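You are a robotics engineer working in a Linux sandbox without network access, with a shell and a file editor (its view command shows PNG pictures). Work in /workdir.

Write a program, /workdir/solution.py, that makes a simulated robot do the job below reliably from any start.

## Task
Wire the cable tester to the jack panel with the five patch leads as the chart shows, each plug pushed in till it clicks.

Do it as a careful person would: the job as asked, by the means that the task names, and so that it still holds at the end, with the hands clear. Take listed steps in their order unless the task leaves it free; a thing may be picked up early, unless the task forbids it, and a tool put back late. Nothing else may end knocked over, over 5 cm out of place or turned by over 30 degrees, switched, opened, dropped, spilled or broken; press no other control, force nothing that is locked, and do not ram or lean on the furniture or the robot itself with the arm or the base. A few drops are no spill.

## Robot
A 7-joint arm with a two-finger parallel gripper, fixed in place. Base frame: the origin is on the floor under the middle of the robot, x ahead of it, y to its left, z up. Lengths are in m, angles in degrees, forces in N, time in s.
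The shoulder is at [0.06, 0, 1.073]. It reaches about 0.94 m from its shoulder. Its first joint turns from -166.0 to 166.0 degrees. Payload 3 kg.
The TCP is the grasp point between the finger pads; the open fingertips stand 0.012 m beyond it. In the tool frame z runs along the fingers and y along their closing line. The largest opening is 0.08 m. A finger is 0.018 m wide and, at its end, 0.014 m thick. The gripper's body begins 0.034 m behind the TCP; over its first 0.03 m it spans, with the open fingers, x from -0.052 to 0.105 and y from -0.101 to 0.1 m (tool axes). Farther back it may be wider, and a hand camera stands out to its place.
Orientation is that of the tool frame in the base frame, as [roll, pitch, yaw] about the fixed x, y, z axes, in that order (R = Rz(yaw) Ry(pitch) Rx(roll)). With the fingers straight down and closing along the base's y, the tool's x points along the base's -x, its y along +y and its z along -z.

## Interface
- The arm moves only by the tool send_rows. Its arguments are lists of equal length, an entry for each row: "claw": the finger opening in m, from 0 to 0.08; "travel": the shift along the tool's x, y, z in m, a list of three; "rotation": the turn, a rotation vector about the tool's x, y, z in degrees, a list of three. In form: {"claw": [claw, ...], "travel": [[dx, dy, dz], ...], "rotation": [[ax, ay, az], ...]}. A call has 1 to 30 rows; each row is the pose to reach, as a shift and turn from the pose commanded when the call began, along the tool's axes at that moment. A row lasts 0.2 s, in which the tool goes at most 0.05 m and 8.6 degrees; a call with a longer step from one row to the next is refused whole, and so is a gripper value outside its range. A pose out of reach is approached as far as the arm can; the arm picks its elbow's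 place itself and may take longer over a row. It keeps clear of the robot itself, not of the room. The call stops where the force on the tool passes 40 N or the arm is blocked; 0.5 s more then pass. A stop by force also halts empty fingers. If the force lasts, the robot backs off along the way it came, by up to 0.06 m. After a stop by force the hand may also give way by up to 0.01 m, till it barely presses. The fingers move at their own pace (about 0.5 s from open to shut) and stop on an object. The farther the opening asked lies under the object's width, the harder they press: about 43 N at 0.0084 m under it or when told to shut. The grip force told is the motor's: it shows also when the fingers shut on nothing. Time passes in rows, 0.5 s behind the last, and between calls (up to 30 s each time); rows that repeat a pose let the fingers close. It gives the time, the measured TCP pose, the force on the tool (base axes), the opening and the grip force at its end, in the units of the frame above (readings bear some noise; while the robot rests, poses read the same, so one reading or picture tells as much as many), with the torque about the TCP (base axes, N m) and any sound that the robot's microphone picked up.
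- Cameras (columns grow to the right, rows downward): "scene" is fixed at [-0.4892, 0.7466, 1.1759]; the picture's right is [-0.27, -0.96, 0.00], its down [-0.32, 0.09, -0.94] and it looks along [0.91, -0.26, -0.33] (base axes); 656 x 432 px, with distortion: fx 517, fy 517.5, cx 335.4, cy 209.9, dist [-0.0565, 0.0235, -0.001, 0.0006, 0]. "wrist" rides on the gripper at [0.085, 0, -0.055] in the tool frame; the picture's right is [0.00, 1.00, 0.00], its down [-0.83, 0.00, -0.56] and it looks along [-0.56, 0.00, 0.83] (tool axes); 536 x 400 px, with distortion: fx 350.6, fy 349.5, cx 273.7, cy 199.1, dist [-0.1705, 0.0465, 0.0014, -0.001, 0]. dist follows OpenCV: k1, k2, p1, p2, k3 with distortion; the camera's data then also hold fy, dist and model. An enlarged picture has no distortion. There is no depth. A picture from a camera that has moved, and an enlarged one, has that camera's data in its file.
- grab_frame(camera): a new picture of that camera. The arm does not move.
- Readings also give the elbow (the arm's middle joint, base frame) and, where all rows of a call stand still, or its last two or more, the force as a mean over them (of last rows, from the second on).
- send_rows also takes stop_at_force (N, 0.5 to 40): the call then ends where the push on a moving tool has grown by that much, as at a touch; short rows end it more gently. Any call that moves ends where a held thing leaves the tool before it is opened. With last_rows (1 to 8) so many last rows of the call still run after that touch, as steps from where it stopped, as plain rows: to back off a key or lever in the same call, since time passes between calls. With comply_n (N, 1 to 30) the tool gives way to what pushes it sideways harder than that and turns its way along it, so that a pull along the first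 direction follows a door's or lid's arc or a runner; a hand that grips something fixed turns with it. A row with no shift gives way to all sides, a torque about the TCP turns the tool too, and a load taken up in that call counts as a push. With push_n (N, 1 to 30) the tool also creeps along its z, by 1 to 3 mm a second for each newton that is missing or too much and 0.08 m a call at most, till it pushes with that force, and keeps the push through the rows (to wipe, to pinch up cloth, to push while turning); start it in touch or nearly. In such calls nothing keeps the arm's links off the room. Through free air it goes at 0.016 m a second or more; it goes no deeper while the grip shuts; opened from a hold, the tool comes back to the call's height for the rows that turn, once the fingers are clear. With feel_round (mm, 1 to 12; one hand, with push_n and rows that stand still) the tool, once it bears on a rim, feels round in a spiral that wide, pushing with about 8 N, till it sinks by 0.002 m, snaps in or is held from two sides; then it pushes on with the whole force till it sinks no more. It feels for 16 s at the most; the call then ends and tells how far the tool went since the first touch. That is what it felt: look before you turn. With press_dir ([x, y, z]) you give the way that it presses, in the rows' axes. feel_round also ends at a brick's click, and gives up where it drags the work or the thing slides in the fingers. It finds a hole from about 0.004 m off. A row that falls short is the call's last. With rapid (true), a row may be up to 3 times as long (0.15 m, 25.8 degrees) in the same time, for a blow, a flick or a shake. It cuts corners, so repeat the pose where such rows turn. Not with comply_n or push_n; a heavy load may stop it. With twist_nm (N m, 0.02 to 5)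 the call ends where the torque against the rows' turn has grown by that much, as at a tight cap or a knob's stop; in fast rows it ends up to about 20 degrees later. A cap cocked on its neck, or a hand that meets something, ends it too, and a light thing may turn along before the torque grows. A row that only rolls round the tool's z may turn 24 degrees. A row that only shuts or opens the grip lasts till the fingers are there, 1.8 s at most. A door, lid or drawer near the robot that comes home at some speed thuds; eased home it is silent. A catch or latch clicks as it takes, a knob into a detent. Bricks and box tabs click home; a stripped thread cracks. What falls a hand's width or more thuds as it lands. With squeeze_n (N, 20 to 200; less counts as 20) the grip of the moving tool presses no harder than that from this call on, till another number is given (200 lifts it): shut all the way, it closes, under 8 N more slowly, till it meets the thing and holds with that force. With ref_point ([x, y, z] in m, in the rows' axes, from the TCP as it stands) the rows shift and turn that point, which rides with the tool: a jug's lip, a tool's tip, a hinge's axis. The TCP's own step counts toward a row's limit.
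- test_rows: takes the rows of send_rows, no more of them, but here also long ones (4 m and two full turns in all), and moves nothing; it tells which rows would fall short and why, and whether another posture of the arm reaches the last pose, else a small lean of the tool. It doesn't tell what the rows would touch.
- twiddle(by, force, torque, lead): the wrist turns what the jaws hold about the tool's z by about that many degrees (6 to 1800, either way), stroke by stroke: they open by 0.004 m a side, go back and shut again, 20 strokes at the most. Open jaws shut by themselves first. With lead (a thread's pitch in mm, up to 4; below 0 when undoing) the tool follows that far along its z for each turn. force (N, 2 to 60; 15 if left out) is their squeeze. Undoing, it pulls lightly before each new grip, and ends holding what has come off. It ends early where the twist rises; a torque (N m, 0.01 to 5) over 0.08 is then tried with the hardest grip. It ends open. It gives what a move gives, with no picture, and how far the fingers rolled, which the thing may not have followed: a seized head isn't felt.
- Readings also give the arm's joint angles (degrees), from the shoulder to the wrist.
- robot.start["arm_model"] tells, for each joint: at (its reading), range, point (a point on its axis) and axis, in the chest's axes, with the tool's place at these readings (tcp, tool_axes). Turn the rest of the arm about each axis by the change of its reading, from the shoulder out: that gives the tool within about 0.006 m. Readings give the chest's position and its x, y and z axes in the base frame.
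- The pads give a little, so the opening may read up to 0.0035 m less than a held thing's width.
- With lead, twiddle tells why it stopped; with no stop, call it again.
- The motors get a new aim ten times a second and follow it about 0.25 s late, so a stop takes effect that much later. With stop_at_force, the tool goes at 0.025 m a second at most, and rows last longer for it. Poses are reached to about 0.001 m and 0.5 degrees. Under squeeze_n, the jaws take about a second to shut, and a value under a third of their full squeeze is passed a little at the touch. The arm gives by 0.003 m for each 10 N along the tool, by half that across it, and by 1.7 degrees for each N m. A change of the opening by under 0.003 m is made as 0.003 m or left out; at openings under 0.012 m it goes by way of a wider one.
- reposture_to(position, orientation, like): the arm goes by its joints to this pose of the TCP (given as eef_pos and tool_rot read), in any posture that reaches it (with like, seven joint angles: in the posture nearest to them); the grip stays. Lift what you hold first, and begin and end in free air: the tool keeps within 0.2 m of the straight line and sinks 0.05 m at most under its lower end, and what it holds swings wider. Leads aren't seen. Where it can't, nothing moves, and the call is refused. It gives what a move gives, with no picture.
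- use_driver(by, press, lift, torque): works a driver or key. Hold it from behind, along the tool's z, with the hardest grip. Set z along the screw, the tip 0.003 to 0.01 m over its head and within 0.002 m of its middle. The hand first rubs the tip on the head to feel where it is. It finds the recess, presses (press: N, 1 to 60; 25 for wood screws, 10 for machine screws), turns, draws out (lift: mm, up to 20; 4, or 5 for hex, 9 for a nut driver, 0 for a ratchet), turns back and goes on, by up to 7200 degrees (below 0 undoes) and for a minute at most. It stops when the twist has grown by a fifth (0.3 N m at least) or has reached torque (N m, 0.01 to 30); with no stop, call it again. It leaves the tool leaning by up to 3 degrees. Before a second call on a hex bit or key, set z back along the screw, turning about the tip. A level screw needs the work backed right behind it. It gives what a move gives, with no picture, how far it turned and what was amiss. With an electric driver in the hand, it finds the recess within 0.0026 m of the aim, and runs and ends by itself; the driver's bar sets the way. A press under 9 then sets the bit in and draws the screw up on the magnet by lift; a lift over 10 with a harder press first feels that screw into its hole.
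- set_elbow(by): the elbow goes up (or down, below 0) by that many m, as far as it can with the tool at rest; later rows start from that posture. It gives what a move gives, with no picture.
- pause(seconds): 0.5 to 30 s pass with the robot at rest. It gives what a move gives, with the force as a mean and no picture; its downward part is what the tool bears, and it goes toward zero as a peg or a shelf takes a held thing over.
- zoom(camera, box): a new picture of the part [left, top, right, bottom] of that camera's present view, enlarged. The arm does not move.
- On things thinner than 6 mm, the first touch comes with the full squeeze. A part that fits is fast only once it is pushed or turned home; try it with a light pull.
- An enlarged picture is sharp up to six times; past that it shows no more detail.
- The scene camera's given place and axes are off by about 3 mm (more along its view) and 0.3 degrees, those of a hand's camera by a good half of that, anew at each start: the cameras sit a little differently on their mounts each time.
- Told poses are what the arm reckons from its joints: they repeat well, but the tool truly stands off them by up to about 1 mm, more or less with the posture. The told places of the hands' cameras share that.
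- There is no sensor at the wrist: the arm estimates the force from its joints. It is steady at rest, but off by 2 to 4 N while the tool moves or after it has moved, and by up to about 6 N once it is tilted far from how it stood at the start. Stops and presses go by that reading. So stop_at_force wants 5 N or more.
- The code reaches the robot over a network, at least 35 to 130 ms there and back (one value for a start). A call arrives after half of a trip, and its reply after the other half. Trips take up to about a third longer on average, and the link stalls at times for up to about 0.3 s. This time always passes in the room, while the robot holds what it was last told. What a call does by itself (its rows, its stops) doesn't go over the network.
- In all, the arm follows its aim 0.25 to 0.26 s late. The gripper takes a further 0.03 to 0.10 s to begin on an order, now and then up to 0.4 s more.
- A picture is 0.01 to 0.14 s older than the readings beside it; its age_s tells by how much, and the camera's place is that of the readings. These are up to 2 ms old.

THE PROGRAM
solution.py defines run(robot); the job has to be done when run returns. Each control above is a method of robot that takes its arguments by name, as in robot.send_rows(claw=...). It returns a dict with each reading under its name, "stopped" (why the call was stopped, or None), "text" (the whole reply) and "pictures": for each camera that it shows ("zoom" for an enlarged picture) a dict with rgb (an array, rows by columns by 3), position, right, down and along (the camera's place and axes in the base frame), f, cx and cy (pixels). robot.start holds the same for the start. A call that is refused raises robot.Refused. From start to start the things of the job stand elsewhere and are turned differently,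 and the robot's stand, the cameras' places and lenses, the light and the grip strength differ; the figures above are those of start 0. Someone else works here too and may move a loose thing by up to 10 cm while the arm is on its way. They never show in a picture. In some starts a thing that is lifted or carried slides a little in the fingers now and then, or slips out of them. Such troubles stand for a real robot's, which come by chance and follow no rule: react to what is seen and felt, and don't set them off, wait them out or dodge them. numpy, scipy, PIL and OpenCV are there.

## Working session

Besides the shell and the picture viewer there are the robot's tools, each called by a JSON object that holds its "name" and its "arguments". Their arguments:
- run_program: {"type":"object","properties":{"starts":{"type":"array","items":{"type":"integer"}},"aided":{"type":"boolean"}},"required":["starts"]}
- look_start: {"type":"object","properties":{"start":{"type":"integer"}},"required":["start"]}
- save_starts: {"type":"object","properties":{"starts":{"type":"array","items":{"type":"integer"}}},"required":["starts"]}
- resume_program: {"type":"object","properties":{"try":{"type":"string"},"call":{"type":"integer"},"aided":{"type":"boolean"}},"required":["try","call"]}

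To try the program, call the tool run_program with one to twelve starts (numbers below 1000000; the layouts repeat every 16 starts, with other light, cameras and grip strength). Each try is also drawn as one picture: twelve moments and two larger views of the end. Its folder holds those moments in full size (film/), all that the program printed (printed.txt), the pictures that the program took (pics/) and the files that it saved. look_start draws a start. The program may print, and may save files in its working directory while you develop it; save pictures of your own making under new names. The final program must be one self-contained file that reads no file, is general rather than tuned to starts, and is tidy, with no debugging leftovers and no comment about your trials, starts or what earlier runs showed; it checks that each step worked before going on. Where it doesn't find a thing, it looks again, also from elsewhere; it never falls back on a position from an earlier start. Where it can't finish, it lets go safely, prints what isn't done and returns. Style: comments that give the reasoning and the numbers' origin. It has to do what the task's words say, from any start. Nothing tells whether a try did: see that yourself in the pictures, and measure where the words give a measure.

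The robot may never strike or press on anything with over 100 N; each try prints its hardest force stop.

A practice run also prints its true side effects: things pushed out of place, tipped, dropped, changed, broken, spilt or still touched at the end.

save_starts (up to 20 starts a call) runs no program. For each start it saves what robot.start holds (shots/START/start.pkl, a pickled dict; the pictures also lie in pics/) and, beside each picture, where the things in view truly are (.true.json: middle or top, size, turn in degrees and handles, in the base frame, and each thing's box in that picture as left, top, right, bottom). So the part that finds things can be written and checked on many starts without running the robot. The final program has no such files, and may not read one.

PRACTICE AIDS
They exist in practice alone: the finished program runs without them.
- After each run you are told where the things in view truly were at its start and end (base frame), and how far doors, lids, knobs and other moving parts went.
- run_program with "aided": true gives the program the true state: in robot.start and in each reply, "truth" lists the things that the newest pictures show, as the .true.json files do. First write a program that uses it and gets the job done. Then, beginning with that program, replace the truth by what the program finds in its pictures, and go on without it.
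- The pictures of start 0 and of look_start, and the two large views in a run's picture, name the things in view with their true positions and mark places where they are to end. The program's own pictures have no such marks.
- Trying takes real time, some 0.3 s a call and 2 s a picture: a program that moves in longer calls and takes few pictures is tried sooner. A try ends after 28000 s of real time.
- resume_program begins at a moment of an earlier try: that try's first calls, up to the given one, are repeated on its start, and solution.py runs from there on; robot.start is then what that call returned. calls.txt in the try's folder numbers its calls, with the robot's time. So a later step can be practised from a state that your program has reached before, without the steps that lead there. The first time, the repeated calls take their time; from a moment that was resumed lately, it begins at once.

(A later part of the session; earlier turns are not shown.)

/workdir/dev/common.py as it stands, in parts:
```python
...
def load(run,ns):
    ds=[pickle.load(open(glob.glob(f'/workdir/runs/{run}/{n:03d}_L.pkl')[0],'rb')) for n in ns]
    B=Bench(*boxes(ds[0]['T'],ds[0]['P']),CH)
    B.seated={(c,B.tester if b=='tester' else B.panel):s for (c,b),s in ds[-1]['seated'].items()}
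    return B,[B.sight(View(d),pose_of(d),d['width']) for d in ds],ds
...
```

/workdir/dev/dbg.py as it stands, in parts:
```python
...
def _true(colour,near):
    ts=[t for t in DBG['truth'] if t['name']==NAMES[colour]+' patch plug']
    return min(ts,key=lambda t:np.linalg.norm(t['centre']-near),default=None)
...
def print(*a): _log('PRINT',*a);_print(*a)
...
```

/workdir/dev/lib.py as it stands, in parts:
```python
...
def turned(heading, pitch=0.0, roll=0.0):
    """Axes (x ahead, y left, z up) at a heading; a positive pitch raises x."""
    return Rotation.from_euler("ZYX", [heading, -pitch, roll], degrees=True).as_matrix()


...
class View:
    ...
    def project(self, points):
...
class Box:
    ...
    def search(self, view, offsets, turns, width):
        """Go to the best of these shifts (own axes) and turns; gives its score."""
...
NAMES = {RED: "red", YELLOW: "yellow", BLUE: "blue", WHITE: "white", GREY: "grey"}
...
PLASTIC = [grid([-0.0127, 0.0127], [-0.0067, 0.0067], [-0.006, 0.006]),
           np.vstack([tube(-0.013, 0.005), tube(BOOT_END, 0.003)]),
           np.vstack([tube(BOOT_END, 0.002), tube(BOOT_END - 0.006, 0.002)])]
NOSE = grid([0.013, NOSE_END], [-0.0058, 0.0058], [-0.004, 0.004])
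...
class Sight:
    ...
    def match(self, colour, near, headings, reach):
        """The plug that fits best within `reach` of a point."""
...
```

```bash
cd /workdir && cat dev/p7_choose.py dev/p6_chart.py
```

```text
# ------------------------------------------------- choosing the next move

# With this grip the hand leans back far enough to clear the box at the jack.
WIRING_GRIP = Grip(0, 25)
# The pads turn a plug straight as they close; up to 30 degrees it keeps its place.
WIRING_SKEWS = (0, 15, -15, 30, -30)
OTHER_GRIPS = [WIRING_GRIP, Grip(180, -25), Grip(0, 0), Grip(180, 0), Grip(180, 25), Grip(0, -25)]

# A lead is stiff and keeps the shape of a V. Pushed about on the bench, its
# free plug would slide over the edge, so it is lifted till it hangs and then
# laid down along the boxes.
HANG_HEIGHT = 0.5    # of the held plug; the free one hangs 0.42 m lower
HANG_BEHIND = 0.085  # the free plug hangs so far behind the held one
LAY_TURN = 55.0      # the held plug points so far away from the landing place
LANDING_X = -0.125   # between the boxes and the bench's edge
LONGEST_SPAN = 0.29  # a free plug farther from the jack gets dragged to this


class Pinch:
    """How the fingers come down on a plug, or at a point of its cord."""

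    def __init__(self, plug, grip, skew, cord=None):
        self.plug, self.grip, self.skew, self.on_cord = plug, grip, skew, cord is not None
        heading = plug.heading + skew
        middle = cord - GRIP_AT[0] * level(heading) if self.on_cord else plug.middle
        self.pose = grip.pose(middle, heading).unwound()
        # The thing's width across the 18 mm of the pads, and 5.5 mm of air each side.
        thick, slant = 0.004 if self.on_cord else 2 * BODY[1], np.radians(abs(skew))
        self.claw = thick / np.cos(slant) + 0.018 * np.tan(slant) + 0.011


class Laying:
    """A way to lay a lead down: the held plug goes to a jack of `box`, and the
    free one lands `chord` m to the left (side 1) or right (side -1) of it."""

    def __init__(self, box, jack_y, side, chord):
        self.box, self.jack_y, self.side, self.chord = box, jack_y, side, chord
        self.turn = -LAY_TURN * side
        self.start = np.array([LANDING_X, jack_y + side * chord]) + HANG_BEHIND * level(self.turn)[:2]

    def way(self):
        """The held plug's (x, y, height, turn, pitch) in the tester's axes. Up high the
        hand is kept upright, where the arm has the most room to move."""
        (x, y), end, upright = self.start, self.jack_y, -WIRING_GRIP.lean
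        return [(x, y, HANG_HEIGHT, self.turn, upright),
                (x, y, 0.42, self.turn, upright),
                (-0.08, y + 0.55 * (end - y), 0.28, self.turn, upright),
                (-0.07, end, 0.16, 0.6 * self.turn, -15),
                (-0.05, end, 0.09, 0, 0)]


class Bench:
    """What the latest pictures show, and which moves that allows."""

    def __init__(self, tester, panel, chart):
        self.tester, self.panel, self.chart = tester, panel, chart
        self.boxes = (tester, panel)
        self.box_blocks = tester.blocks() + panel.blocks()
        # The chart stands somewhere behind the boxes; the hand keeps out of there.
        self.blocks = self.box_blocks + [(tester.origin, tester.axes, np.array([0.12, -0.42, -0.05]),
                                          np.array([0.5, 0.18, 0.24]))]
        self.seated = {}  # (colour, box) -> the side on which that plug's partner was laid
        self.sights, self.plan, self.plugs = [], None, []

    def jack(self, colour, box):
        return box.jack(self.chart[colour][box is self.panel])

    def jack_y(self, colour, box):
        return self.tester.local(self.jack(colour, box))[1]

    def ends_in(self, colour):
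        return [box for box in self.boxes if (colour, box) in self.seated]

    def loose(self, colour):
        return [plug for plug in self.plugs if plug.colour == colour]

    def holding(self, x, y, height, turn, pitch=0.0):
        """The hand's pose that has the held plug at a place in the tester's axes."""
        return WIRING_GRIP.pose(self.tester.point(x, y, height - JACK_HEIGHT),
                                self.tester.heading + turn, pitch).unwound()

    # Reading the pictures.

    def sight(self, view, pose, claw):
        hulls = [origin + block(low - 0.002, high + 0.002, 0.05) @ axes.T
                 for origin, axes, low, high in self.box_blocks]
        return Sight(view, hulls + np.split(pose.position + finger_points(claw) @ pose.axes.T, 2))

    def may_hold_plug(self, place):
        x, y, _ = self.tester.local(place)
        behind_boxes = x > 0.1 and -0.42 < y < 0.16
        return self.plan.inside(place) > -0.012 and x < 0.28 and not behind_boxes

    def in_jack(self, plug, sight):
        """Whether a plug that seems to lie on the bench is really one up in a jack."""
        pixel = sight.view.project(plug.middle)
        there = sight.view.at_height(pixel, self.tester.origin[2])
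        return any(np.linalg.norm(self.seat(*end) - there) < 0.015 for end in self.seated)

    def seat(self, colour, box):
        """The middle of a plug that is home: its body touches the bezel."""
        return self.jack(colour, box) - BODY[0] * box.axes[:, 0]

    def still_in(self, colour, box):
        """Whether some picture shows the plug's colour where its body and boot should be."""
        points = self.seat(colour, box) + grid(np.arange(-0.018, 0.005, 0.002), [-0.002, 0.002],
                                               [0.0]) @ box.axes.T
        return max(alike(s.labels_at(points, True), colour).mean() for s in self.sights) > 0.6

    def take_in(self, sights):
        self.sights, self.plan = sights, Plan(self.tester, sights)
        self.seated = {end: side for end, side in self.seated.items() if self.still_in(*end)}
        found = distinct([plug for sight in sights for plug in sight.plugs(self.may_hold_plug)
                          if not self.in_jack(plug, sight)])
        due = {colour: 2 - len(self.ends_in(colour)) for colour in NAMES}
        # The count of the loose plugs settles what their brightness leaves open.
        pale = [plug for plug in found if plug.colour >= WHITE][:due[WHITE] + due[GREY]]
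        whites = np.clip(sum(p.colour == WHITE for p in pale), len(pale) - due[GREY], due[WHITE])
        for k, plug in enumerate(sorted(pale, key=lambda p: -p.shine)):
            plug.colour = WHITE if k < whites else GREY
        self.plugs = pale + [plug for colour in (RED, YELLOW, BLUE)
                             for plug in [p for p in found if p.colour == colour][:due[colour]]]

    def cord_at_jack(self, colour, box):
        """Whether a loose lead hangs across this jack. Pale ones do not stand out from the bezel."""
        points = self.jack(colour, box) + grid([0.0], span(0.016, 0.002), span(0.014, 0.002)) @ box.axes.T
        sight = min(self.sights, key=lambda s: np.linalg.norm(s.view.project(points[0]) - s.view.centre))
        labels, view = sight.labels_at(points, True), sight.view
        # The face and the bezels mirror the leads, but dimmer than the mat.
        strong = view.sample(view.colour, view.project(points)).max(1) > 0.95 * sight.mat_level
        return sum((strong & (labels == other)).sum() for other in (RED, YELLOW, BLUE)
                   if other != colour and not self.ends_in(other)) > 6

    # Where the hand can go.

    def hand_fits(self, pose, claw, margin=0.0):
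        return pose.reach_left > margin and room_for(pose, claw, self.blocks) > 0.006 + margin

    def fingers_fit(self, pinch):
        """Whether nothing but the pinched thing lies under and between the fingers."""
        pose, plug = pinch.pose, pinch.plug
        tip = (pose.position + 0.0125 * pose.axes[:, 2]) * (1, 1, 0) + BENCH_Z * UP
        points = tip + grid(span(0.012, 0.002), span(pinch.claw / 2 + 0.016, 0.002),
                            [0.0]) @ turned(pose.heading).T
        x, y, _ = ((points - plug.middle) @ plug.axes).T
        # Seen from aside, a plug's top shows up to 7 mm beyond its foot.
        beside = np.abs(y) > np.where(x > BOOT_END, 0.014, 0.009)
        return (self.plan.at(self.plan.leads, points[beside]) > 0).sum() < 3

    def fits(self, pinch):
        return self.hand_fits(pinch.pose, pinch.claw) and self.fingers_fit(pinch)

    def wiring_pinch(self, plug):
        """The straightest pinch with which this plug can go into a jack, or None."""
        return next(filter(self.fits, (Pinch(plug, WIRING_GRIP, s) for s in WIRING_SKEWS)), None)

    def cord_of(self, plug):
        """The point of the cord 12 mm behind the boot, or None."""
        across = plug.middle + grid([BOOT_END - 0.012], span(0.008, 0.001), [0.0]) @ plug.axes.T
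        shown = across[alike(self.plan.at(self.plan.leads, across), plug.colour)]
        return shown.mean(0) if 0 < len(shown) < 9 else None

    def free_place(self, plug, room):
        """Whether a plug could lie there and be taken for wiring."""
        length = plug.middle + np.outer(span(0.02, 0.01), level(plug.heading))
        return (self.plan.inside(plug.middle) > 0.04 and self.plan.at(room, length).min() > 0.03
                and all(np.linalg.norm(plug.middle - self.jack(plug.colour, box)) < LONGEST_SPAN + 0.02
                        for box in self.ends_in(plug.colour))
                and any(self.hand_fits(p.pose, p.claw, 0.012)
                        for p in (Pinch(plug, WIRING_GRIP, s) for s in WIRING_SKEWS)))

    def shifting(self, plug):
        """For a plug that lies badly: any pinch, and the shortest shift to a good place."""
        room, cord = self.plan.room(plug.colour), self.cord_of(plug)
        others = [p.middle for p in self.plugs if np.linalg.norm(p.middle - plug.middle) > 0.012]
        shifts = [s for s in sorted(grid(span(0.16, 0.02), span(0.16, 0.02), [0.0]), key=np.linalg.norm)
                  if np.linalg.norm(s) > 0.025
                  and all(np.linalg.norm(plug.middle + s - other) > 0.05 for other in others)]
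        good = (s for s in shifts if self.free_place(Plug(plug.colour, plug.middle + s, plug.heading), room))
        shifts = list(itertools.islice(good, 6))
        pinches = [Pinch(plug, grip, skew, point)
                   for skews in (WIRING_SKEWS, (45, -45, 60, -60, 70, -70))
                   for point in [None] + [cord] * (cord is not None)
                   for skew in skews for grip in OTHER_GRIPS]
        for pinch in filter(self.fits, pinches):
            for shift in shifts:
                if all(self.hand_fits(pinch.pose.shifted(k * shift), pinch.claw) for k in (0.5, 1)):
                    return pinch, shift
        return None

    # Which lead to begin, and how.

    def layings(self, colour, side):
        """(cost, laying) for each way to lay a lead whose free plug is on this side."""
        room = self.plan.room(colour)
        for box, chord in itertools.product(self.boxes, (0.22, 0.25, 0.28, 0.31, 0.34)):
            laying = Laying(box, self.jack_y(colour, box), side, chord)
            # The free plug ends 0.08 to 0.14 m before the boxes, within 3 cm of its span.
            spans = np.arange(min(chord, LONGEST_SPAN) - 0.03, chord + 0.03, 0.01)
            ground = self.tester.origin + grid([-0.14, -0.11, -0.08], laying.jack_y + side * spans,
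                                               [0.0]) @ self.tester.axes.T
            if self.holding(*laying.way()[0]).reach_left < 0.05 or self.plan.inside(ground).min() < 0.02:
                continue
            crowded = np.clip(1 - self.plan.at(room, ground) / 0.04, 0, 1).mean()
            # Laid away from the other box, the lead has to be turned over later.
            turned_over = (side > 0) != (box is self.panel)
            yield (12 * crowded + 1.0 * turned_over + 5 * abs(chord - 0.28)
                   + 10 * self.cord_at_jack(colour, box)), laying

    def burial(self, colour):
        """How many other loose plugs this lead would cover once it is wired."""
        left, right = (self.jack_y(colour, box) for box in self.boxes)
        return sum(x < 0 and right - 0.02 < y < left + 0.02 for x, y, _ in
                   (self.tester.local(p.middle) for p in self.plugs if p.colour != colour))

    def openings(self):
        """(cost, plug, laying) for each way to begin a lead."""
        for plug in self.plugs:
            pinch = self.wiring_pinch(plug)
            if pinch is None and self.shifting(plug) is None:
                continue
            cost = (4 if pinch is None else abs(pinch.skew) / 60) + 3 * self.burial(plug.colour)
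            cost += 4 * any(self.cord_at_jack(plug.colour, box) for box in self.boxes)
            # The V lies down without a twist when the free plug keeps to its side.
            sides = [np.sign((other.middle - plug.middle) @ plug.axes[:, 1])
                     for other in self.loose(plug.colour) if other is not plug]
            for side in sides or (-1, 1):
                for more, laying in self.layings(plug.colour, side):
                    yield cost + more + 2 * (not sides), plug, laying


# --------------------------------------------------------------- the chart

LETTERS, DIGITS = "ABCDE", "123456"
# A plain bold typeface, as strokes through corners (column, row).
STROKES = {"A": "08 30 40 78,16 66", "B": "44 65 67 58 08 00 40 51 53 44 04",
           "C": "72 61 40 30 11 03 05 17 38 48 67 76", "D": "00 08 48 67 75 73 61 40 00",
           "E": "60 00 08 68,04 54", "1": "12 30 38,18 58", "2": "02 10 40 51 53 16 08 58",
           "3": "01 10 40 51 53 34 24,34 55 57 48 18 07", "4": "48 40 06 66",
           "5": "50 10 04 23 43 54 57 48 18 07", "6": "51 40 20 02 06 18 48 57 54 43 23 05"}
# The chart's layout in lengths of a colour bar, measured in rectified pictures:
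ROW_PITCH = 0.135    # from row to row
GLYPH_OUT = 0.655    # from a bar's middle to its letter or digit
LEGIBLE = 0.75       # a clear sign has a likeness of 0.8 to 0.95


def standard(ink):
    """A glyph cut to its own size, blurred and scaled to unit length."""
    count, parts, stats, _ = cv2.connectedComponentsWithStats(np.uint8(ink > 0.5))
    if count < 2:
        return np.zeros(24 * 24)
    x, y, w, h, _ = stats[1 + stats[1:, cv2.CC_STAT_AREA].argmax()]
    cut = cv2.getRectSubPix(np.float32(ink), (int(1.2 * w) + 1, int(1.2 * h) + 1),
                            (x + (w - 1) / 2, y + (h - 1) / 2))
    small = cv2.GaussianBlur(cv2.resize(cut, (24, 24), interpolation=cv2.INTER_AREA), (0, 0), 1.0)
    return unit(small.ravel() - small.mean() + 1e-9)


def drawn(sign):
    ink = np.zeros((100, 100), np.uint8)
    for stroke in STROKES[sign].split(","):
        corners = np.array([[int(c) for c in corner] for corner in stroke.split()])
        cv2.polylines(ink, [20 + 7 * corners], False, 1, 10)
    return standard(ink)


def read_signs(view, places, right, down, signs):
    """Which of the signs stands at each place, none twice, and the worst likeness.

    `right` and `down` span half of the cell that holds a sign.
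    """
    cell = grid(*[np.linspace(-1, 1, 60)] * 2) @ np.array([down, right])
    shapes = []
    for place in places:
        grey = view.sample(view.grey, view.project(place + cell)).reshape(60, 60)
        ground = np.median(grey)
        ink = np.abs(grey - ground)
        shapes.append(standard(np.minimum(ink / (np.percentile(ink, 97) + 1e-6), 1.0)))
    likeness = np.array(shapes) @ np.array([drawn(sign) for sign in signs]).T
    rows, chosen = linear_sum_assignment(-likeness)
    return chosen, likeness[rows, chosen].min()


def bar_ends(view, mask):
    """The pixels of the two ends of the largest bar in a mask, left one first, or None."""
    # Closing bridges the lettering on the bar, opening drops the cords.
    mask = cv2.morphologyEx(np.uint8(mask), cv2.MORPH_CLOSE, np.ones((5, 21)))
    mask = cv2.morphologyEx(mask, cv2.MORPH_OPEN, np.ones((5, 5)))
    for contour in sorted(cv2.findContours(mask, cv2.RETR_EXTERNAL, cv2.CHAIN_APPROX_NONE)[0],
                          key=cv2.contourArea, reverse=True):
        corners = cv2.boxPoints(cv2.minAreaRect(contour))
        sides = np.linalg.norm(corners - np.roll(corners, -1, 0), axis=1)
        if sides.max() > 5 * sides.min() and cv2.contourArea(contour) > 0.6 * sides[0] * sides[1]:
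            ends = (corners + np.roll(corners, -1, 0))[np.argmin(sides[:2])::2] / 2
            rays = view.ray(ends)
            return ends if np.cross(rays[0], rays[1])[2] < 0 else ends[::-1]
    return None


def read_chart(view):
    """{colour: (number of the letter, number of the digit)}, counted from 0, or None.

    The three strong colours give the sheet's pose for each guess of their
    rows; the right guess is the one under which all ten signs can be read.
    """
    labels, _ = classify(view.colour)
    strong = (RED, YELLOW, BLUE)
    ends = [bar_ends(view, labels == colour) for colour in strong]
    if any(e is None for e in ends):
        return None
    flat = (view.ray(np.vstack(ends)) @ view.axes.T)[:, :2].copy()
    best, chart = LEGIBLE, None
    for rows in itertools.permutations(range(5), 3):
        sheet = np.array([(x, row * ROW_PITCH, 0.0) for row in rows for x in (-0.5, 0.5)])
        _, turn, shift = cv2.solvePnP(sheet, flat, np.eye(3), None, flags=cv2.SOLVEPNP_SQPNP)
        # The sheet's true size is not known, and not needed to find its pixels.
        right, down, back = cv2.Rodrigues(turn)[0].T @ view.axes
        origin = view.origin + shift.ravel() @ view.axes
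        misses = view.project(origin + sheet[:, :2] @ [right, down]) - np.vstack(ends)
        if np.abs(misses).max() > 4 or back @ (origin - view.origin) < 0:
            continue
        middles = origin + np.outer(np.arange(5) * ROW_PITCH, down)
        cell = (0.11 * right, ROW_PITCH / 2 * down)
        letters, first = read_signs(view, middles - GLYPH_OUT * right, *cell, LETTERS)
        digits, second = read_signs(view, middles + GLYPH_OUT * right, *cell, DIGITS)
        if min(first, second) > best:
            # Of the two other bars, the brighter is the white one.
            paint = lambda row: np.median(view.sample(view.grey, view.project(
                middles[row] + np.outer(span(0.45, 0.01), right))))
            pale = sorted(set(range(5)) - set(rows), key=paint, reverse=True)
            best = min(first, second)
            chart = {colour: (int(letters[row]), int(digits[row]))
                     for colour, row in zip(strong + (WHITE, GREY), list(rows) + pale)}
    return chart
```

```bash
cd /workdir && cut -c1-330 runs/021_start5/log.txt | head -150
```

```text
[26s #9 c21] survey 3 seated  | r[90,295]h148 r[119,343]h146 y[-41,167]h154 y[-16,217]h154 b[2,-427]h-176 b[7,-482]h-174 w[-66,-217]h-77 w[-120,-229]h-77 g[-107,-450]h-173 g[-113,-394]h-174
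[38s #10 c24]  close white sc 0.89 moved [1.3 0.8] err [-0.9 -0.5  0.5] 0 size [0.014, 0.013, 0.051] tilt 90 [0.74, 0.753]
[38s #10 c24]  take white 0 25 skew 0  twist -44
[46s #10 c30] STOPPED send_rows ['stop_at_force'] stopped in row 5: the force on the tool changed by as much as was asked; the commanded pose now lies on the row's line, as far alo [1.2, 2.1, 2.8] [0.4871, 0.0891, 0.7549]
[50s #10 c32]   w 0.0137 F 36.0 rise 0.7
[50s #10 c32]  lay panel 1.0 0.25
[70s #11 c41]   in hand [ 0.6 -0.1 -0.5] tilt 90 yaw -1 w 0.0137
[70s #11 c42] STOPPED send_rows ['push_n', 'feel_round', 'press_dir'] stopped in row 3: it sank and bears again, or is held from two sides; the commanded pose is now the measured one [-0.3, 1.8, -0.2] [0.5104, 0.2103, 0.7951]
[75s #11 c42]   push 25 4 True [24.   0.6  1.4] [-21, 34, 31, 134, -96, 1, 54] 
[89s #14 c51] survey 3 seated wP  | r[90,295]h148 r[119,343]h146 y[-40,166]h154 y[-16,217]h154 b[3,-426]h-176 b[7,-482]h-176 w[-114,83]h58 g[-108,-450]h-173 g[-114,-394]h-174
[97s #15 c54]  close white sc 0.88 moved [1.6 0.4] err [0.5 0.4 0.5] 0 size [0.014, 0.013, 0.051] tilt 90 [0.74, 0.753]
[97s #15 c54]  take white 0 25 skew 0  twist 50
[108s #15 c62]   w 0.0137 F 35.4 rise 0.9
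[115s #16 c68]   in hand [-0.6  0.  -0.3] tilt 90 yaw 0 w 0.0137
[120s #16 c69]   push 25 4 True [24.7  0.5  1. ] [64, 25, -11, 134, 122, 1, -112] 
[134s #19 c78] survey 3 seated wP wT  | r[120,343]h146 r[90,295]h148 y[-42,165]h154 y[-16,217]h154 b[8,-482]h-174 b[3,-427]h-176 g[-108,-450]h-174 g[-113,-394]h-174
[146s #20 c81]  close grey sc 0.93 moved [ 1.5 -0.7] err [ 2.  -0.4  0.5] 0 size [0.014, 0.013, 0.051] tilt 90 [0.74, 0.753]
[146s #20 c81]  take grey 0 25 skew 15  twist -109
[156s #20 c90]   w 0.0137 F 36.2 rise 1.1
[156s #20 c90]  lay tester -1.0 0.28
[181s #21 c100]   in hand [-1.2 -0.1  0.5] tilt 91 yaw 0 w 0.0137
[186s #21 c101]   push 25 4 True [25.8  0.4  1.4] [79, 28, -34, 137, 113, 14, -104] 
[200s #24 c110] survey 3 seated wP wT gT  | r[89,295]h148 r[119,343]h146 y[-42,165]h154 y[-17,218]h154 b[3,-426]h-176 b[8,-479]h-180 g[-144,-259]h-23
[208s #25 c113]  close grey sc 0.86 moved [4.9 2.1] err [ 4.7 -0.1  0.5] -2 size [0.014, 0.013, 0.051] tilt 90 [0.74, 0.753]
[208s #25 c113]  take grey 0 25 skew 0  twist 16
[219s #25 c122]   w 0.0137 F 36.1 rise 0.8
[226s #26 c128]   in hand [-3.  -0.2 -0.2] tilt 90 yaw 1 w 0.0137
[230s #26 c129]   push 25 4 True [27.4 -0.2  1.6] [39, 28, -15, 131, 86, 14, -102] 
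[243s #29 c138] survey 3 seated wP wT gT gP  | r[89,295]h148 r[119,343]h146 y[-40,167]h154 y[-17,218]h154 b[8,-479]h-178 b[4,-427]h-174
[252s #30 c141]  close yellow sc 0.88 moved [-1.7 -0.2] err [-3.3  1.   0.5] 1 size [0.014, 0.013, 0.051] tilt 90 [0.74, 0.753]
[252s #30 c141]  take yellow 180 -25 skew 0  twist -47
[262s #30 c149]   w 0.0137 F 36.5 rise 1.2
[263s #30 c150]  set down [5, 257, -28]
[279s #33 c161] survey 3 seated wP wT gT gP  | r[89,295]h148 r[118,342]h146 y[-41,166]h154 y[-4,259]h150 b[4,-427]h-174 b[8,-479]h-178
[293s #34 c165]  close yellow sc 0.93 moved [ 2.7 -1.5] err [1.6 0.6 0.5] 1 size [0.014, 0.013, 0.051] tilt 90 [0.74, 0.753]
[293s #34 c165]  take yellow 0 25 skew 30  twist 155
[304s #34 c175]   w 0.0137 F 36.0 rise 1.0
[304s #34 c175]  lay panel 1.0 0.28
[330s #35 c185]   in hand [3.2 0.2 0.4] tilt 90 yaw 0 w 0.0133
[335s #35 c186]   push 25 4 True [21.5 -0.4  1.8] [-8, 28, 25, 145, -5, -10, -28] 
[352s #38 c196] survey 3 seated wP wT gT gP yP  | r[119,343]h146 r[90,295]h148 y[-112,60]h60 b[4,-426]h-176 b[9,-479]h-178
[361s #39 c199]  close yellow sc 0.91 moved [0.9 0.5] err [-1.  -0.1 -1.5] -1 size [0.014, 0.013, 0.051] tilt 84 [0.739, 0.757]
[361s #39 c199]  take yellow 0 25 skew 0  twist 52
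[371s #39 c207]   w 0.0137 F 35.7 rise 0.3
[378s #40 c212]   in hand [-0.2  0.2  1.5] tilt 84 yaw 1 w 0.0137
[384s #40 c213]   push 25 4 False [19.5 -0.5  1.1] [120, 40, -53, 140, 117, 19, -79] t: 384.3; eef_pos: [0.3478, 0.3667, 0.7944]; tool_rot: [179.8, 24.3, -134.8]; wrist_force: [0.4, 1.9, 0.2]; mean force: [-6.03, -3.94, 0.21]; wrist_torque: [-0.23, -0.11, -0.12]; width: 0.0137; grasp_force: 35.9; joint angles: [119.7, 40.2, -52.
[386s #41 c216]   in hand [-0.5  0.   1.7] tilt 88 yaw 0 w 0.0137
[391s #41 c217]   push 30 8 True [24.   0.5  0.9] [118, 40, -51, 139, 114, 18, -77] 
[395s #41 c220]   short [-185.   21.  105.] 30 [164, 28, -99, 153, 64, 22, -38]
[408s #44 c227] survey 3 seated wP wT gT gP yP yT  | r[89,296]h148 r[119,343]h146 b[3,-427]h-176 b[8,-479]h-178
[417s #45 c230]  close blue sc 0.87 moved [-3.2 -0.9] err [-3.3 -0.   0.5] -1 size [0.014, 0.013, 0.051] tilt 90 [0.74, 0.753]
[417s #45 c230]  take blue 180 -25 skew 0  twist 44
[428s #45 c238]   w 0.0137 F 36.2 rise 0.6
[429s #45 c239]  set down [-24, -521, -28]
[445s #48 c250] survey 3 seated wP wT gT gP yP yT  | r[90,296]h148 r[120,343]h146 b[-35,-522]h-178 b[-2,-425]h169
[459s #49 c254]  close blue sc 0.94 moved [-0.  -1.1] err [ 0.2 -0.9  0.5] 1 size [0.014, 0.013, 0.051] tilt 90 [0.74, 0.753]
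[459s #49 c254]  take blue 0 25 skew 30  twist -99
[469s #49 c263]   w 0.0137 F 35.9 rise 0.9
[469s #49 c263]  lay tester -1.0 0.28
[494s #50 c272]   in hand [5.4 0.  0.4] tilt 90 yaw 1 w 0.0133
[498s #50 c273]   push 25 4 True [19.2 -0.2  0.7] [79, 27, -29, 138, 118, 10, -107] 
[512s #53 c282] survey 3 seated wP wT gT gP yP yT bT  | r[90,295]h148 r[119,343]h146 b[-106,-297]h-62
[519s #54 c285]  close blue sc 0.94 moved [-1.2  1.2] err [-0.3 -0.4  0.5] 0 size [0.014, 0.013, 0.051] tilt 90 [0.74, 0.753]
[519s #54 c285]  take blue 0 25 skew 0  twist -21
[531s #54 c294]   w 0.0137 F 36.2 rise 1.2
[538s #55 c299]   in hand [ 0.3  0.2 -0.4] tilt 90 yaw 0 w 0.0137
[543s #55 c300]   push 25 4 True [24.2 -0.4  1.6] [-51, 51, 48, 123, -69, 16, 3] 
[557s #58 c309] survey 3 seated wP wT gT gP yP yT bT bP  | r[90,296]h148 r[120,344]h146
[565s #59 c312]  close red sc 0.87 moved [0. 0.] err [-2.1  1.1  0.5] 0 size [0.014, 0.013, 0.051] tilt 90 [0.74, 0.753]
[565s #59 c312]  take red 0 25 skew 0  twist 120
[580s #59 c321]   w 0.0133 F 35.9 rise 0.8
[581s #59 c322]  set down [154, 368, -28]
[604s #62 c334] survey 3 seated wP wT gT gP yP yT bT bP  | r[90,296]h146 r[147,370]h141
[616s #63 c337]  close red sc 0.87 moved [-0.1 -0.7] err [-2.3  0.3  0.5] 0 size [0.014, 0.013, 0.051] tilt 90 [0.74, 0.753]
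[616s #63 c337]  take red 180 -25 skew 0  twist -57
[628s #63 c346]   w 0.0137 F 35.7 rise 0.8
[629s #63 c347]  set down [125, 321, -28]
[644s #66 c357] survey 3 seated wP wT gT gP yP yT bT bP  | r[116,323]h143 r[146,369]h141
[656s #67 c360]  close red sc 0.88 moved [ 2.  -2.5] err [-1.1  0.6  0.5] 0 size [0.014, 0.013, 0.051] tilt 90 [0.74, 0.753]
[656s #67 c360]  take red 0 25 skew 0  twist 112
[673s #67 c370]   w 0.0137 F 36.0 rise 0.9
[674s #67 c371]  set down [81, 382, -28]
[695s #70 c383] survey 3 seated wP wT gT gP yP yT bT bP  | r[80,334]h144 r[79,385]h152
[709s #71 c387]  close red sc 0.93 moved [3.1 0.3] err [0.2 0.9 0.5] 0 size [0.014, 0.013, 0.051] tilt 90 [0.74, 0.753]
[709s #71 c387]  take red 0 25 skew 0  twist 117
[720s #71 c395]   w 0.0137 F 36.0 rise 0.7
[720s #71 c396]  set down [125, 346, -28]
[740s #74 c408] survey 3 seated wP wT gT gP yP yT bT bP  | r[106,375]h169 r[116,345]h152
[753s #75 c412]  close red sc 0.93 moved [ 2.2 -3. ] err [ 0.4 -1.   0.5] 0 size [0.014, 0.013, 0.051] tilt 90 [0.74, 0.753]
[753s #75 c412]  take red 180 -25 skew -15  twist -73
[768s #75 c421]   w 0.0137 F 36.6 rise 1.0
[769s #75 c422]  set down [92, 316, -28]
[786s #78 c433] survey 3 seated wP wT gT gP yP yT bT bP  | r[154,447]h128 r[84,322]h152
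[798s #79 c436]  close red sc 0.87 moved [-1.3 -1.7] err [-2.6  0.5  0.5] -2 size [0.014, 0.013, 0.051] tilt 90 [0.74, 0.753]
[798s #79 c436]  take red 180 -25 skew 0  twist -87
[811s #79 c445]   w 0.0137 F 35.7 rise 0.5
[812s #79 c446]  set down [146, 398, -28]
[827s #82 c456] survey 3 seated wP wT gT gP yP yT bT bP  | r[140,404]h131 r[84,322]h154
[838s #83 c459]  close red sc 0.88 moved [ 0.2 -1.7] err [-2.8  0.2  0.5] 0 size [0.014, 0.013, 0.051] tilt 90 [0.74, 0.753]
[838s #83 c459]  take red 0 25 skew 0  twist 128
[854s #83 c469]   w 0.0133 F 35.6 rise 0.8
[855s #83 c470]  set down [119, 349, -28]
[872s #86 c480] survey 3 seated wP wT gT gP yP yT bT bP  | r[142,404]h135 r[110,351]h146
[885s #87 c484]  close red sc 0.95 moved [ 2.8 -1.3] err [1.2 0.7 0.5] 0 size [0.014, 0.013, 0.051] tilt 90 [0.74, 0.753]
[885s #87 c484]  take red 0 25 skew 0  twist 119
[896s #87 c492]   w 0.0137 F 36.1 rise 1.2
[898s #87 c493]  set down [86, 322, -28]
[918s #90 c505] survey 3 seated wP wT gT gP yP yT bT bP  | r[83,323]h146 r[141,403]h139
[928s #91 c508]  close red sc 0.87 moved [-1.  -1.3] err [-2.8  0.6  0.5] 1 size [0.014, 0.013, 0.051] tilt 90 [0.74, 0.753]
[928s #91 c508]  take red 0 25 skew 0  twist 122
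[944s #91 c518]   w 0.0137 F 35.5 rise 0.9
[945s #91 c519]  set down [119, 348, -28]
[968s #94 c531] survey 3 seated wP wT gT gP yP yT bT bP  | r[109,353]h144 r[143,404]h135
[981s #95 c535]  close red sc 0.93 moved [ 2.1 -1.1] err [ 0.7 -0.1  0.5] 0 size [0.014, 0.013, 0.051] tilt 90 [0.74, 0.753]
[981s #95 c535]  take red 0 25 skew 0  twist 117
[990s #95 c543]   w 0.0137 F 36.6 rise 0.9
[992s #95 c544]  set down [86, 323, -28]
[1011s #98 c556] survey 3 seated wP wT gT gP yP yT bT bP  | r[82,324]h144 r[142,403]h139
[1022s #99 c559]  close red sc 0.87 moved [0. 0.] err [-2.6  0.3  0.5] 0 size [0.014, 0.013, 0.051] tilt 90 [0.74, 0.753]
[1022s #99 c559]  take red 0 25 skew 0  twist 120
[1038s #99 c568]   w 0.0133 F 36.1 rise 0.9
[1039s #99 c569]  set down [117, 349, -28]
[1061s #102 c581] survey 3 seated wP wT gT gP yP yT bT bP  | r[142,403]h139 r[109,351]h144
[1074s #103 c585]  close red sc 0.93 moved [ 2.  -1.8] err [-0.1 -0.6  0.5] -1 size [0.014, 0.013, 0.051] tilt 90 [0.74, 0.753]
[1074s #103 c585]  take red 0 25 skew 0  twist 115
[1084s #103 c593]   w 0.0137 F 35.8 rise 1.0
[1085s #103 c594]  set down [86, 322, -28]
[1104s #106 c606] survey 3 seated wP wT gT gP yP yT bT bP  | r[143,404]h135 r[81,324]h144
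[1116s #107 c609]  close red sc 0.88 moved [-1.6 -0.5] err [-3.8  0.9  0.5] -1 size [0.014, 0.013, 0.051] tilt 90 [0.74, 0.753]
[1116s #107 c609]  take red 0 25 skew 0  twist 118
[1131s #107 c618]   w 0.0133 F 35.8 rise 0.4
[1132s #107 c619]  set down [117, 348, -28]
[1154s #110 c631] survey 3 seated wP wT gT gP yP yT bT bP  | r[142,403]h135 r[108,352]h143
[1167s #111 c635]  close red sc 0.93 moved [ 2.7 -2.6] err [0.7 0.1 0.5] 1 size [0.014, 0.013, 0.051] tilt 90 [0.74, 0.753]
[1167s #111 c635]  take red 0 25 skew 0  twist 114
[1178s #111 c644]   w 0.0137 F 36.0 rise 0.5
[1179s #111 c645]  set down [85, 323, -28]
[1200s #114 c657] survey 3 seated wP wT gT gP yP yT bT bP  | r[81,324]h144 r[143,402]h135
[1211s #115 c660]  close red sc 0.88 moved [-1.  -1.4] err [-2.7  0.2  0.5] 1 size [0.014, 0.013, 0.051] tilt 90 [0.74, 0.753]
[1211s #115 c660]  take red 0 25 skew 0  twist 118
[1226s #115 c669]   w 0.0133 F 36.1 rise 1.0
[1227s #115 c670]  set down [117, 349, -28]
[1251s #118 c682] survey 3 seated wP wT gT gP yP yT bT bP  | r[143,403]h135 r[109,352]h141
[1264s #119 c685]  close red sc 0.87 moved [-1.6 -0.6] err [-4.   0.9  0.5] -1 size [0.014, 0.013, 0.051] tilt 90 [0.74, 0.753]
[1264s #119 c685]  take red 0 25 skew 0  twist 112
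[1279s #119 c695]   w 0.0137 F 35.6 rise 1.0
[1280s #119 c696]  set down [73, 333, -28]
[1303s #122 c708] survey 3 seated wP wT gT gP yP yT bT bP  | r[66,337]h141 r[142,403]h135
[1314s #123 c711]  close red sc 0.88 moved [-0.9 -1.4] err [-3.2  0.4  0.5] -1 size [0.014, 0.013, 0.051] tilt 90 [0.74, 0.753]
[1314s #123 c711]  take red 0 25 skew 0  twist 112
```

View /workdir/pics/all0.png

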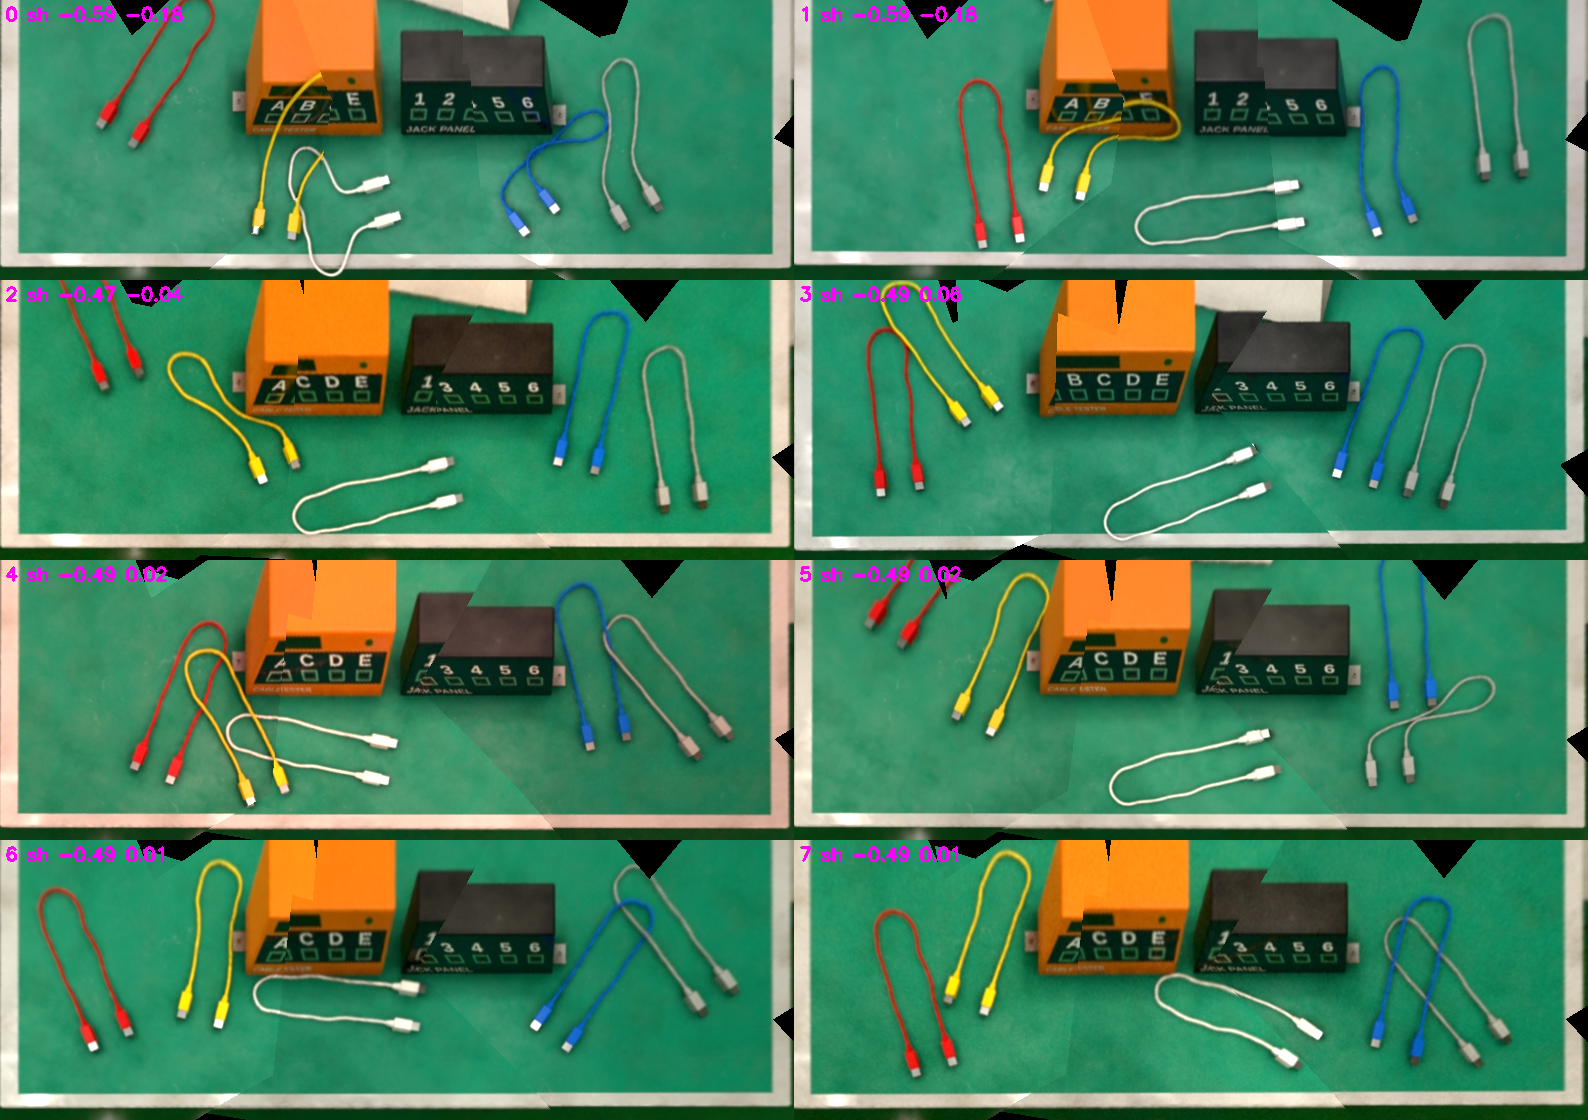

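```bash
cd /workdir && cat > dev/closeset.py <<'EOF'
exec(open('/workdir/dev/common.py').read())
import re
def closeset(pat='02*'):
    out=[]
    for log in sorted(glob.glob(f'/workdir/runs/{pat}/log.txt')):
        run=log.split('/')[-2];L=open(log).read().split('\n');seen=collections.Counter()
        for i,l in enumerate(L):
            m=re.match(r'\[\d+s #(\d+) c\d+\]  close (\w+) sc ([\d.]+) moved \[(.*?)\] err \[(.*?)\] (-?\d+) size .* tilt (\d+)',l)
            if not m: continue
            seen[m[2]]+=1
            if seen[m[2]]>5: continue
            d=dict(run=run,n=int(m[1]),colour={v:k for k,v in NAMES.items()}[m[2]],err=np.array(m[5].split(),float),moved=np.array(m[4].split(),float),tilt=int(m[7]))
            for l2 in L[i+1:i+8]:
                if 'survey' in l2: break
                t=re.search(r'take \w+ (\d+) (-?\d+) skew (-?\d+)',l2)
                if t: d['grip']=tuple(map(int,t.groups()))
                if ' lay ' in l2: d['lay']=True
                t=re.search(r'in hand \[(.*?)\] tilt (\d+)',l2)
                if t and 'hand' not in d: d['hand']=np.array(t[1].split(),float);d['htilt']=int(t[2])
            out.append(d)
    return out
if __name__=='__main__':
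    S=closeset();print(len(S))
    e=np.array([d['err'] for d in S]);print('err mean',e.mean(0),'sd',e.std(0))
    for sk in (0,15,30):
        for lay in (True,False):
            v=[d['hand'][0]+d['err'][0] for d in S if 'hand' in d and abs(d['grip'][2])==sk and d.get('lay',False)==lay]
            print(sk,lay,np.round(sorted(v),1))
    for c in NAMES: print(NAMES[c],np.round(sorted(d['err'][0] for d in S if d['colour']==c),1))
EOF
python dev/closeset.py
```

```text
130
err mean [-0.093 -0.035  0.192] sd [1.665 0.662 0.793]
0 True [-0.9 -0.9 -0.6 -0.6 -0.6 -0.6 -0.5 -0.3 -0.3 -0.2 -0.2  0.1  0.1  0.1  0.1  0.1  0.2  0.3  0.3  0.4  0.8  0.9  1.   1.   1.2  1.4]
0 False [-2.1 -1.5 -1.2 -1.1 -1.1 -1.  -0.9 -0.9 -0.9 -0.7 -0.7 -0.6 -0.5 -0.4 -0.4 -0.4 -0.3 -0.3 -0.3 -0.3 -0.2 -0.2 -0.1 -0.1  0.   0.   0.   0.1  0.1  0.1  0.1  0.1  0.1  0.1  0.3  0.4  0.4  0.4  0.5
  0.5  0.6  0.7  0.7  0.8  1.   1.   1.1  1.3  1.7]
15 True [-0.7 -0.7  0.1  0.5  0.7  0.7  0.8  1.2  1.2  1.8  2.   2.9  3.3]
15 False []
30 True [-1.7  0.9  1.4  2.2  2.6  2.8  4.8  5.4  5.6  6.   8.7]
30 False [4.8]
red [-3.6 -2.3 -2.1 -1.1 -1.1 -0.8 -0.8 -0.6 -0.4 -0.4 -0.4 -0.1  0.1  0.2  0.3  0.4  0.5  0.5  1.1  1.1  1.2  1.6  1.7  2.5]
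yellow [-5.9 -3.6 -3.3 -3.2 -1.7 -1.7 -1.3 -1.  -0.9 -0.8 -0.2  0.2  0.3  0.5  0.6  0.8  0.9  0.9  1.   1.2  1.2  1.4  1.6  1.8  2.   2.6]
blue [-4.1 -4.  -3.8 -3.3 -2.7 -2.3 -2.2 -1.3 -1.  -0.6 -0.6 -0.3 -0.2 -0.2 -0.1  0.2  0.3  0.4  0.5  0.5  0.5  0.6  0.7  0.8  0.9  1.   1.   1.   1.2]
white [-2.6 -1.3 -1.3 -1.  -1.  -0.9 -0.9 -0.9 -0.8 -0.8 -0.6 -0.6 -0.5 -0.4 -0.3 -0.2 -0.2 -0.1 -0.1  0.   0.1  0.1  0.2  0.5  0.9  1.3  2.6  5.8]
grey [-1.4 -1.3 -1.2 -1.1 -0.8 -0.4 -0.3 -0.2 -0.1  0.5  0.7  0.8  0.9  0.9  1.2  1.3  1.5  1.6  2.   2.   2.1  3.7  4.7]
```

```bash
cd /workdir && cat > dev/t_close.py <<'EOF'
from closeset import *
S=closeset();S.sort(key=lambda d:-abs(d['err'][0]))
tiles=[]
def true_of(d,p):
    ts=[t for t in p['truth'] if t['name']==NAMES[d['colour']]+' patch plug'];return ts
for d in S[:16]:
    B,(s,),(p,)=load(d['run'],[d['n']])
    v=s.view
    ts=true_of(d,p);t=min(ts,key=lambda t:np.linalg.norm(v.project(np.array(t['centre']))-v.centre))
    c=np.array(t['centre']);ax=turned(t['yaw']+90);mid=c-0.001*ax[:,0]
    px=v.project(mid);x0,y0=(px-60).astype(int)
    im=cv2.getRectSubPix(v.rgb,(120,120),tuple(map(float,px)));im=cv2.resize(im,None,fx=3,fy=3,interpolation=cv2.INTER_CUBIC)
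    lab=cv2.resize(cv2.getRectSubPix(PAL[s.labels],(120,120),tuple(map(float,np.round(px)+.5))),None,fx=1.5,fy=1.5,interpolation=cv2.INTER_NEAREST)
    for part in PLASTIC+[NOSE]:
        q=(v.project(mid+part@ax.T)-px+59.5+.5)*3-.5
        cv2.polylines(im,[cv2.convexHull(np.round(q*16).astype(np.int32))],True,(255,0,255),1,cv2.LINE_AA,4)
    im[:120,:120]=cv2.resize(lab,(120,120),interpolation=cv2.INTER_AREA)
    cv2.putText(im,f"{d['run']} #{d['n']} {d['err'][0]} t{d['tilt']}",(3,350),0,.5,(255,255,255),1)
    tiles.append(im)
cv2.imwrite('/workdir/pics/t.png',np.vstack([np.hstack(tiles[i:i+4]) for i in range(0,16,4)])[...,::-1])
EOF
cd dev && python t_close.py
```

```text
(no output)
```

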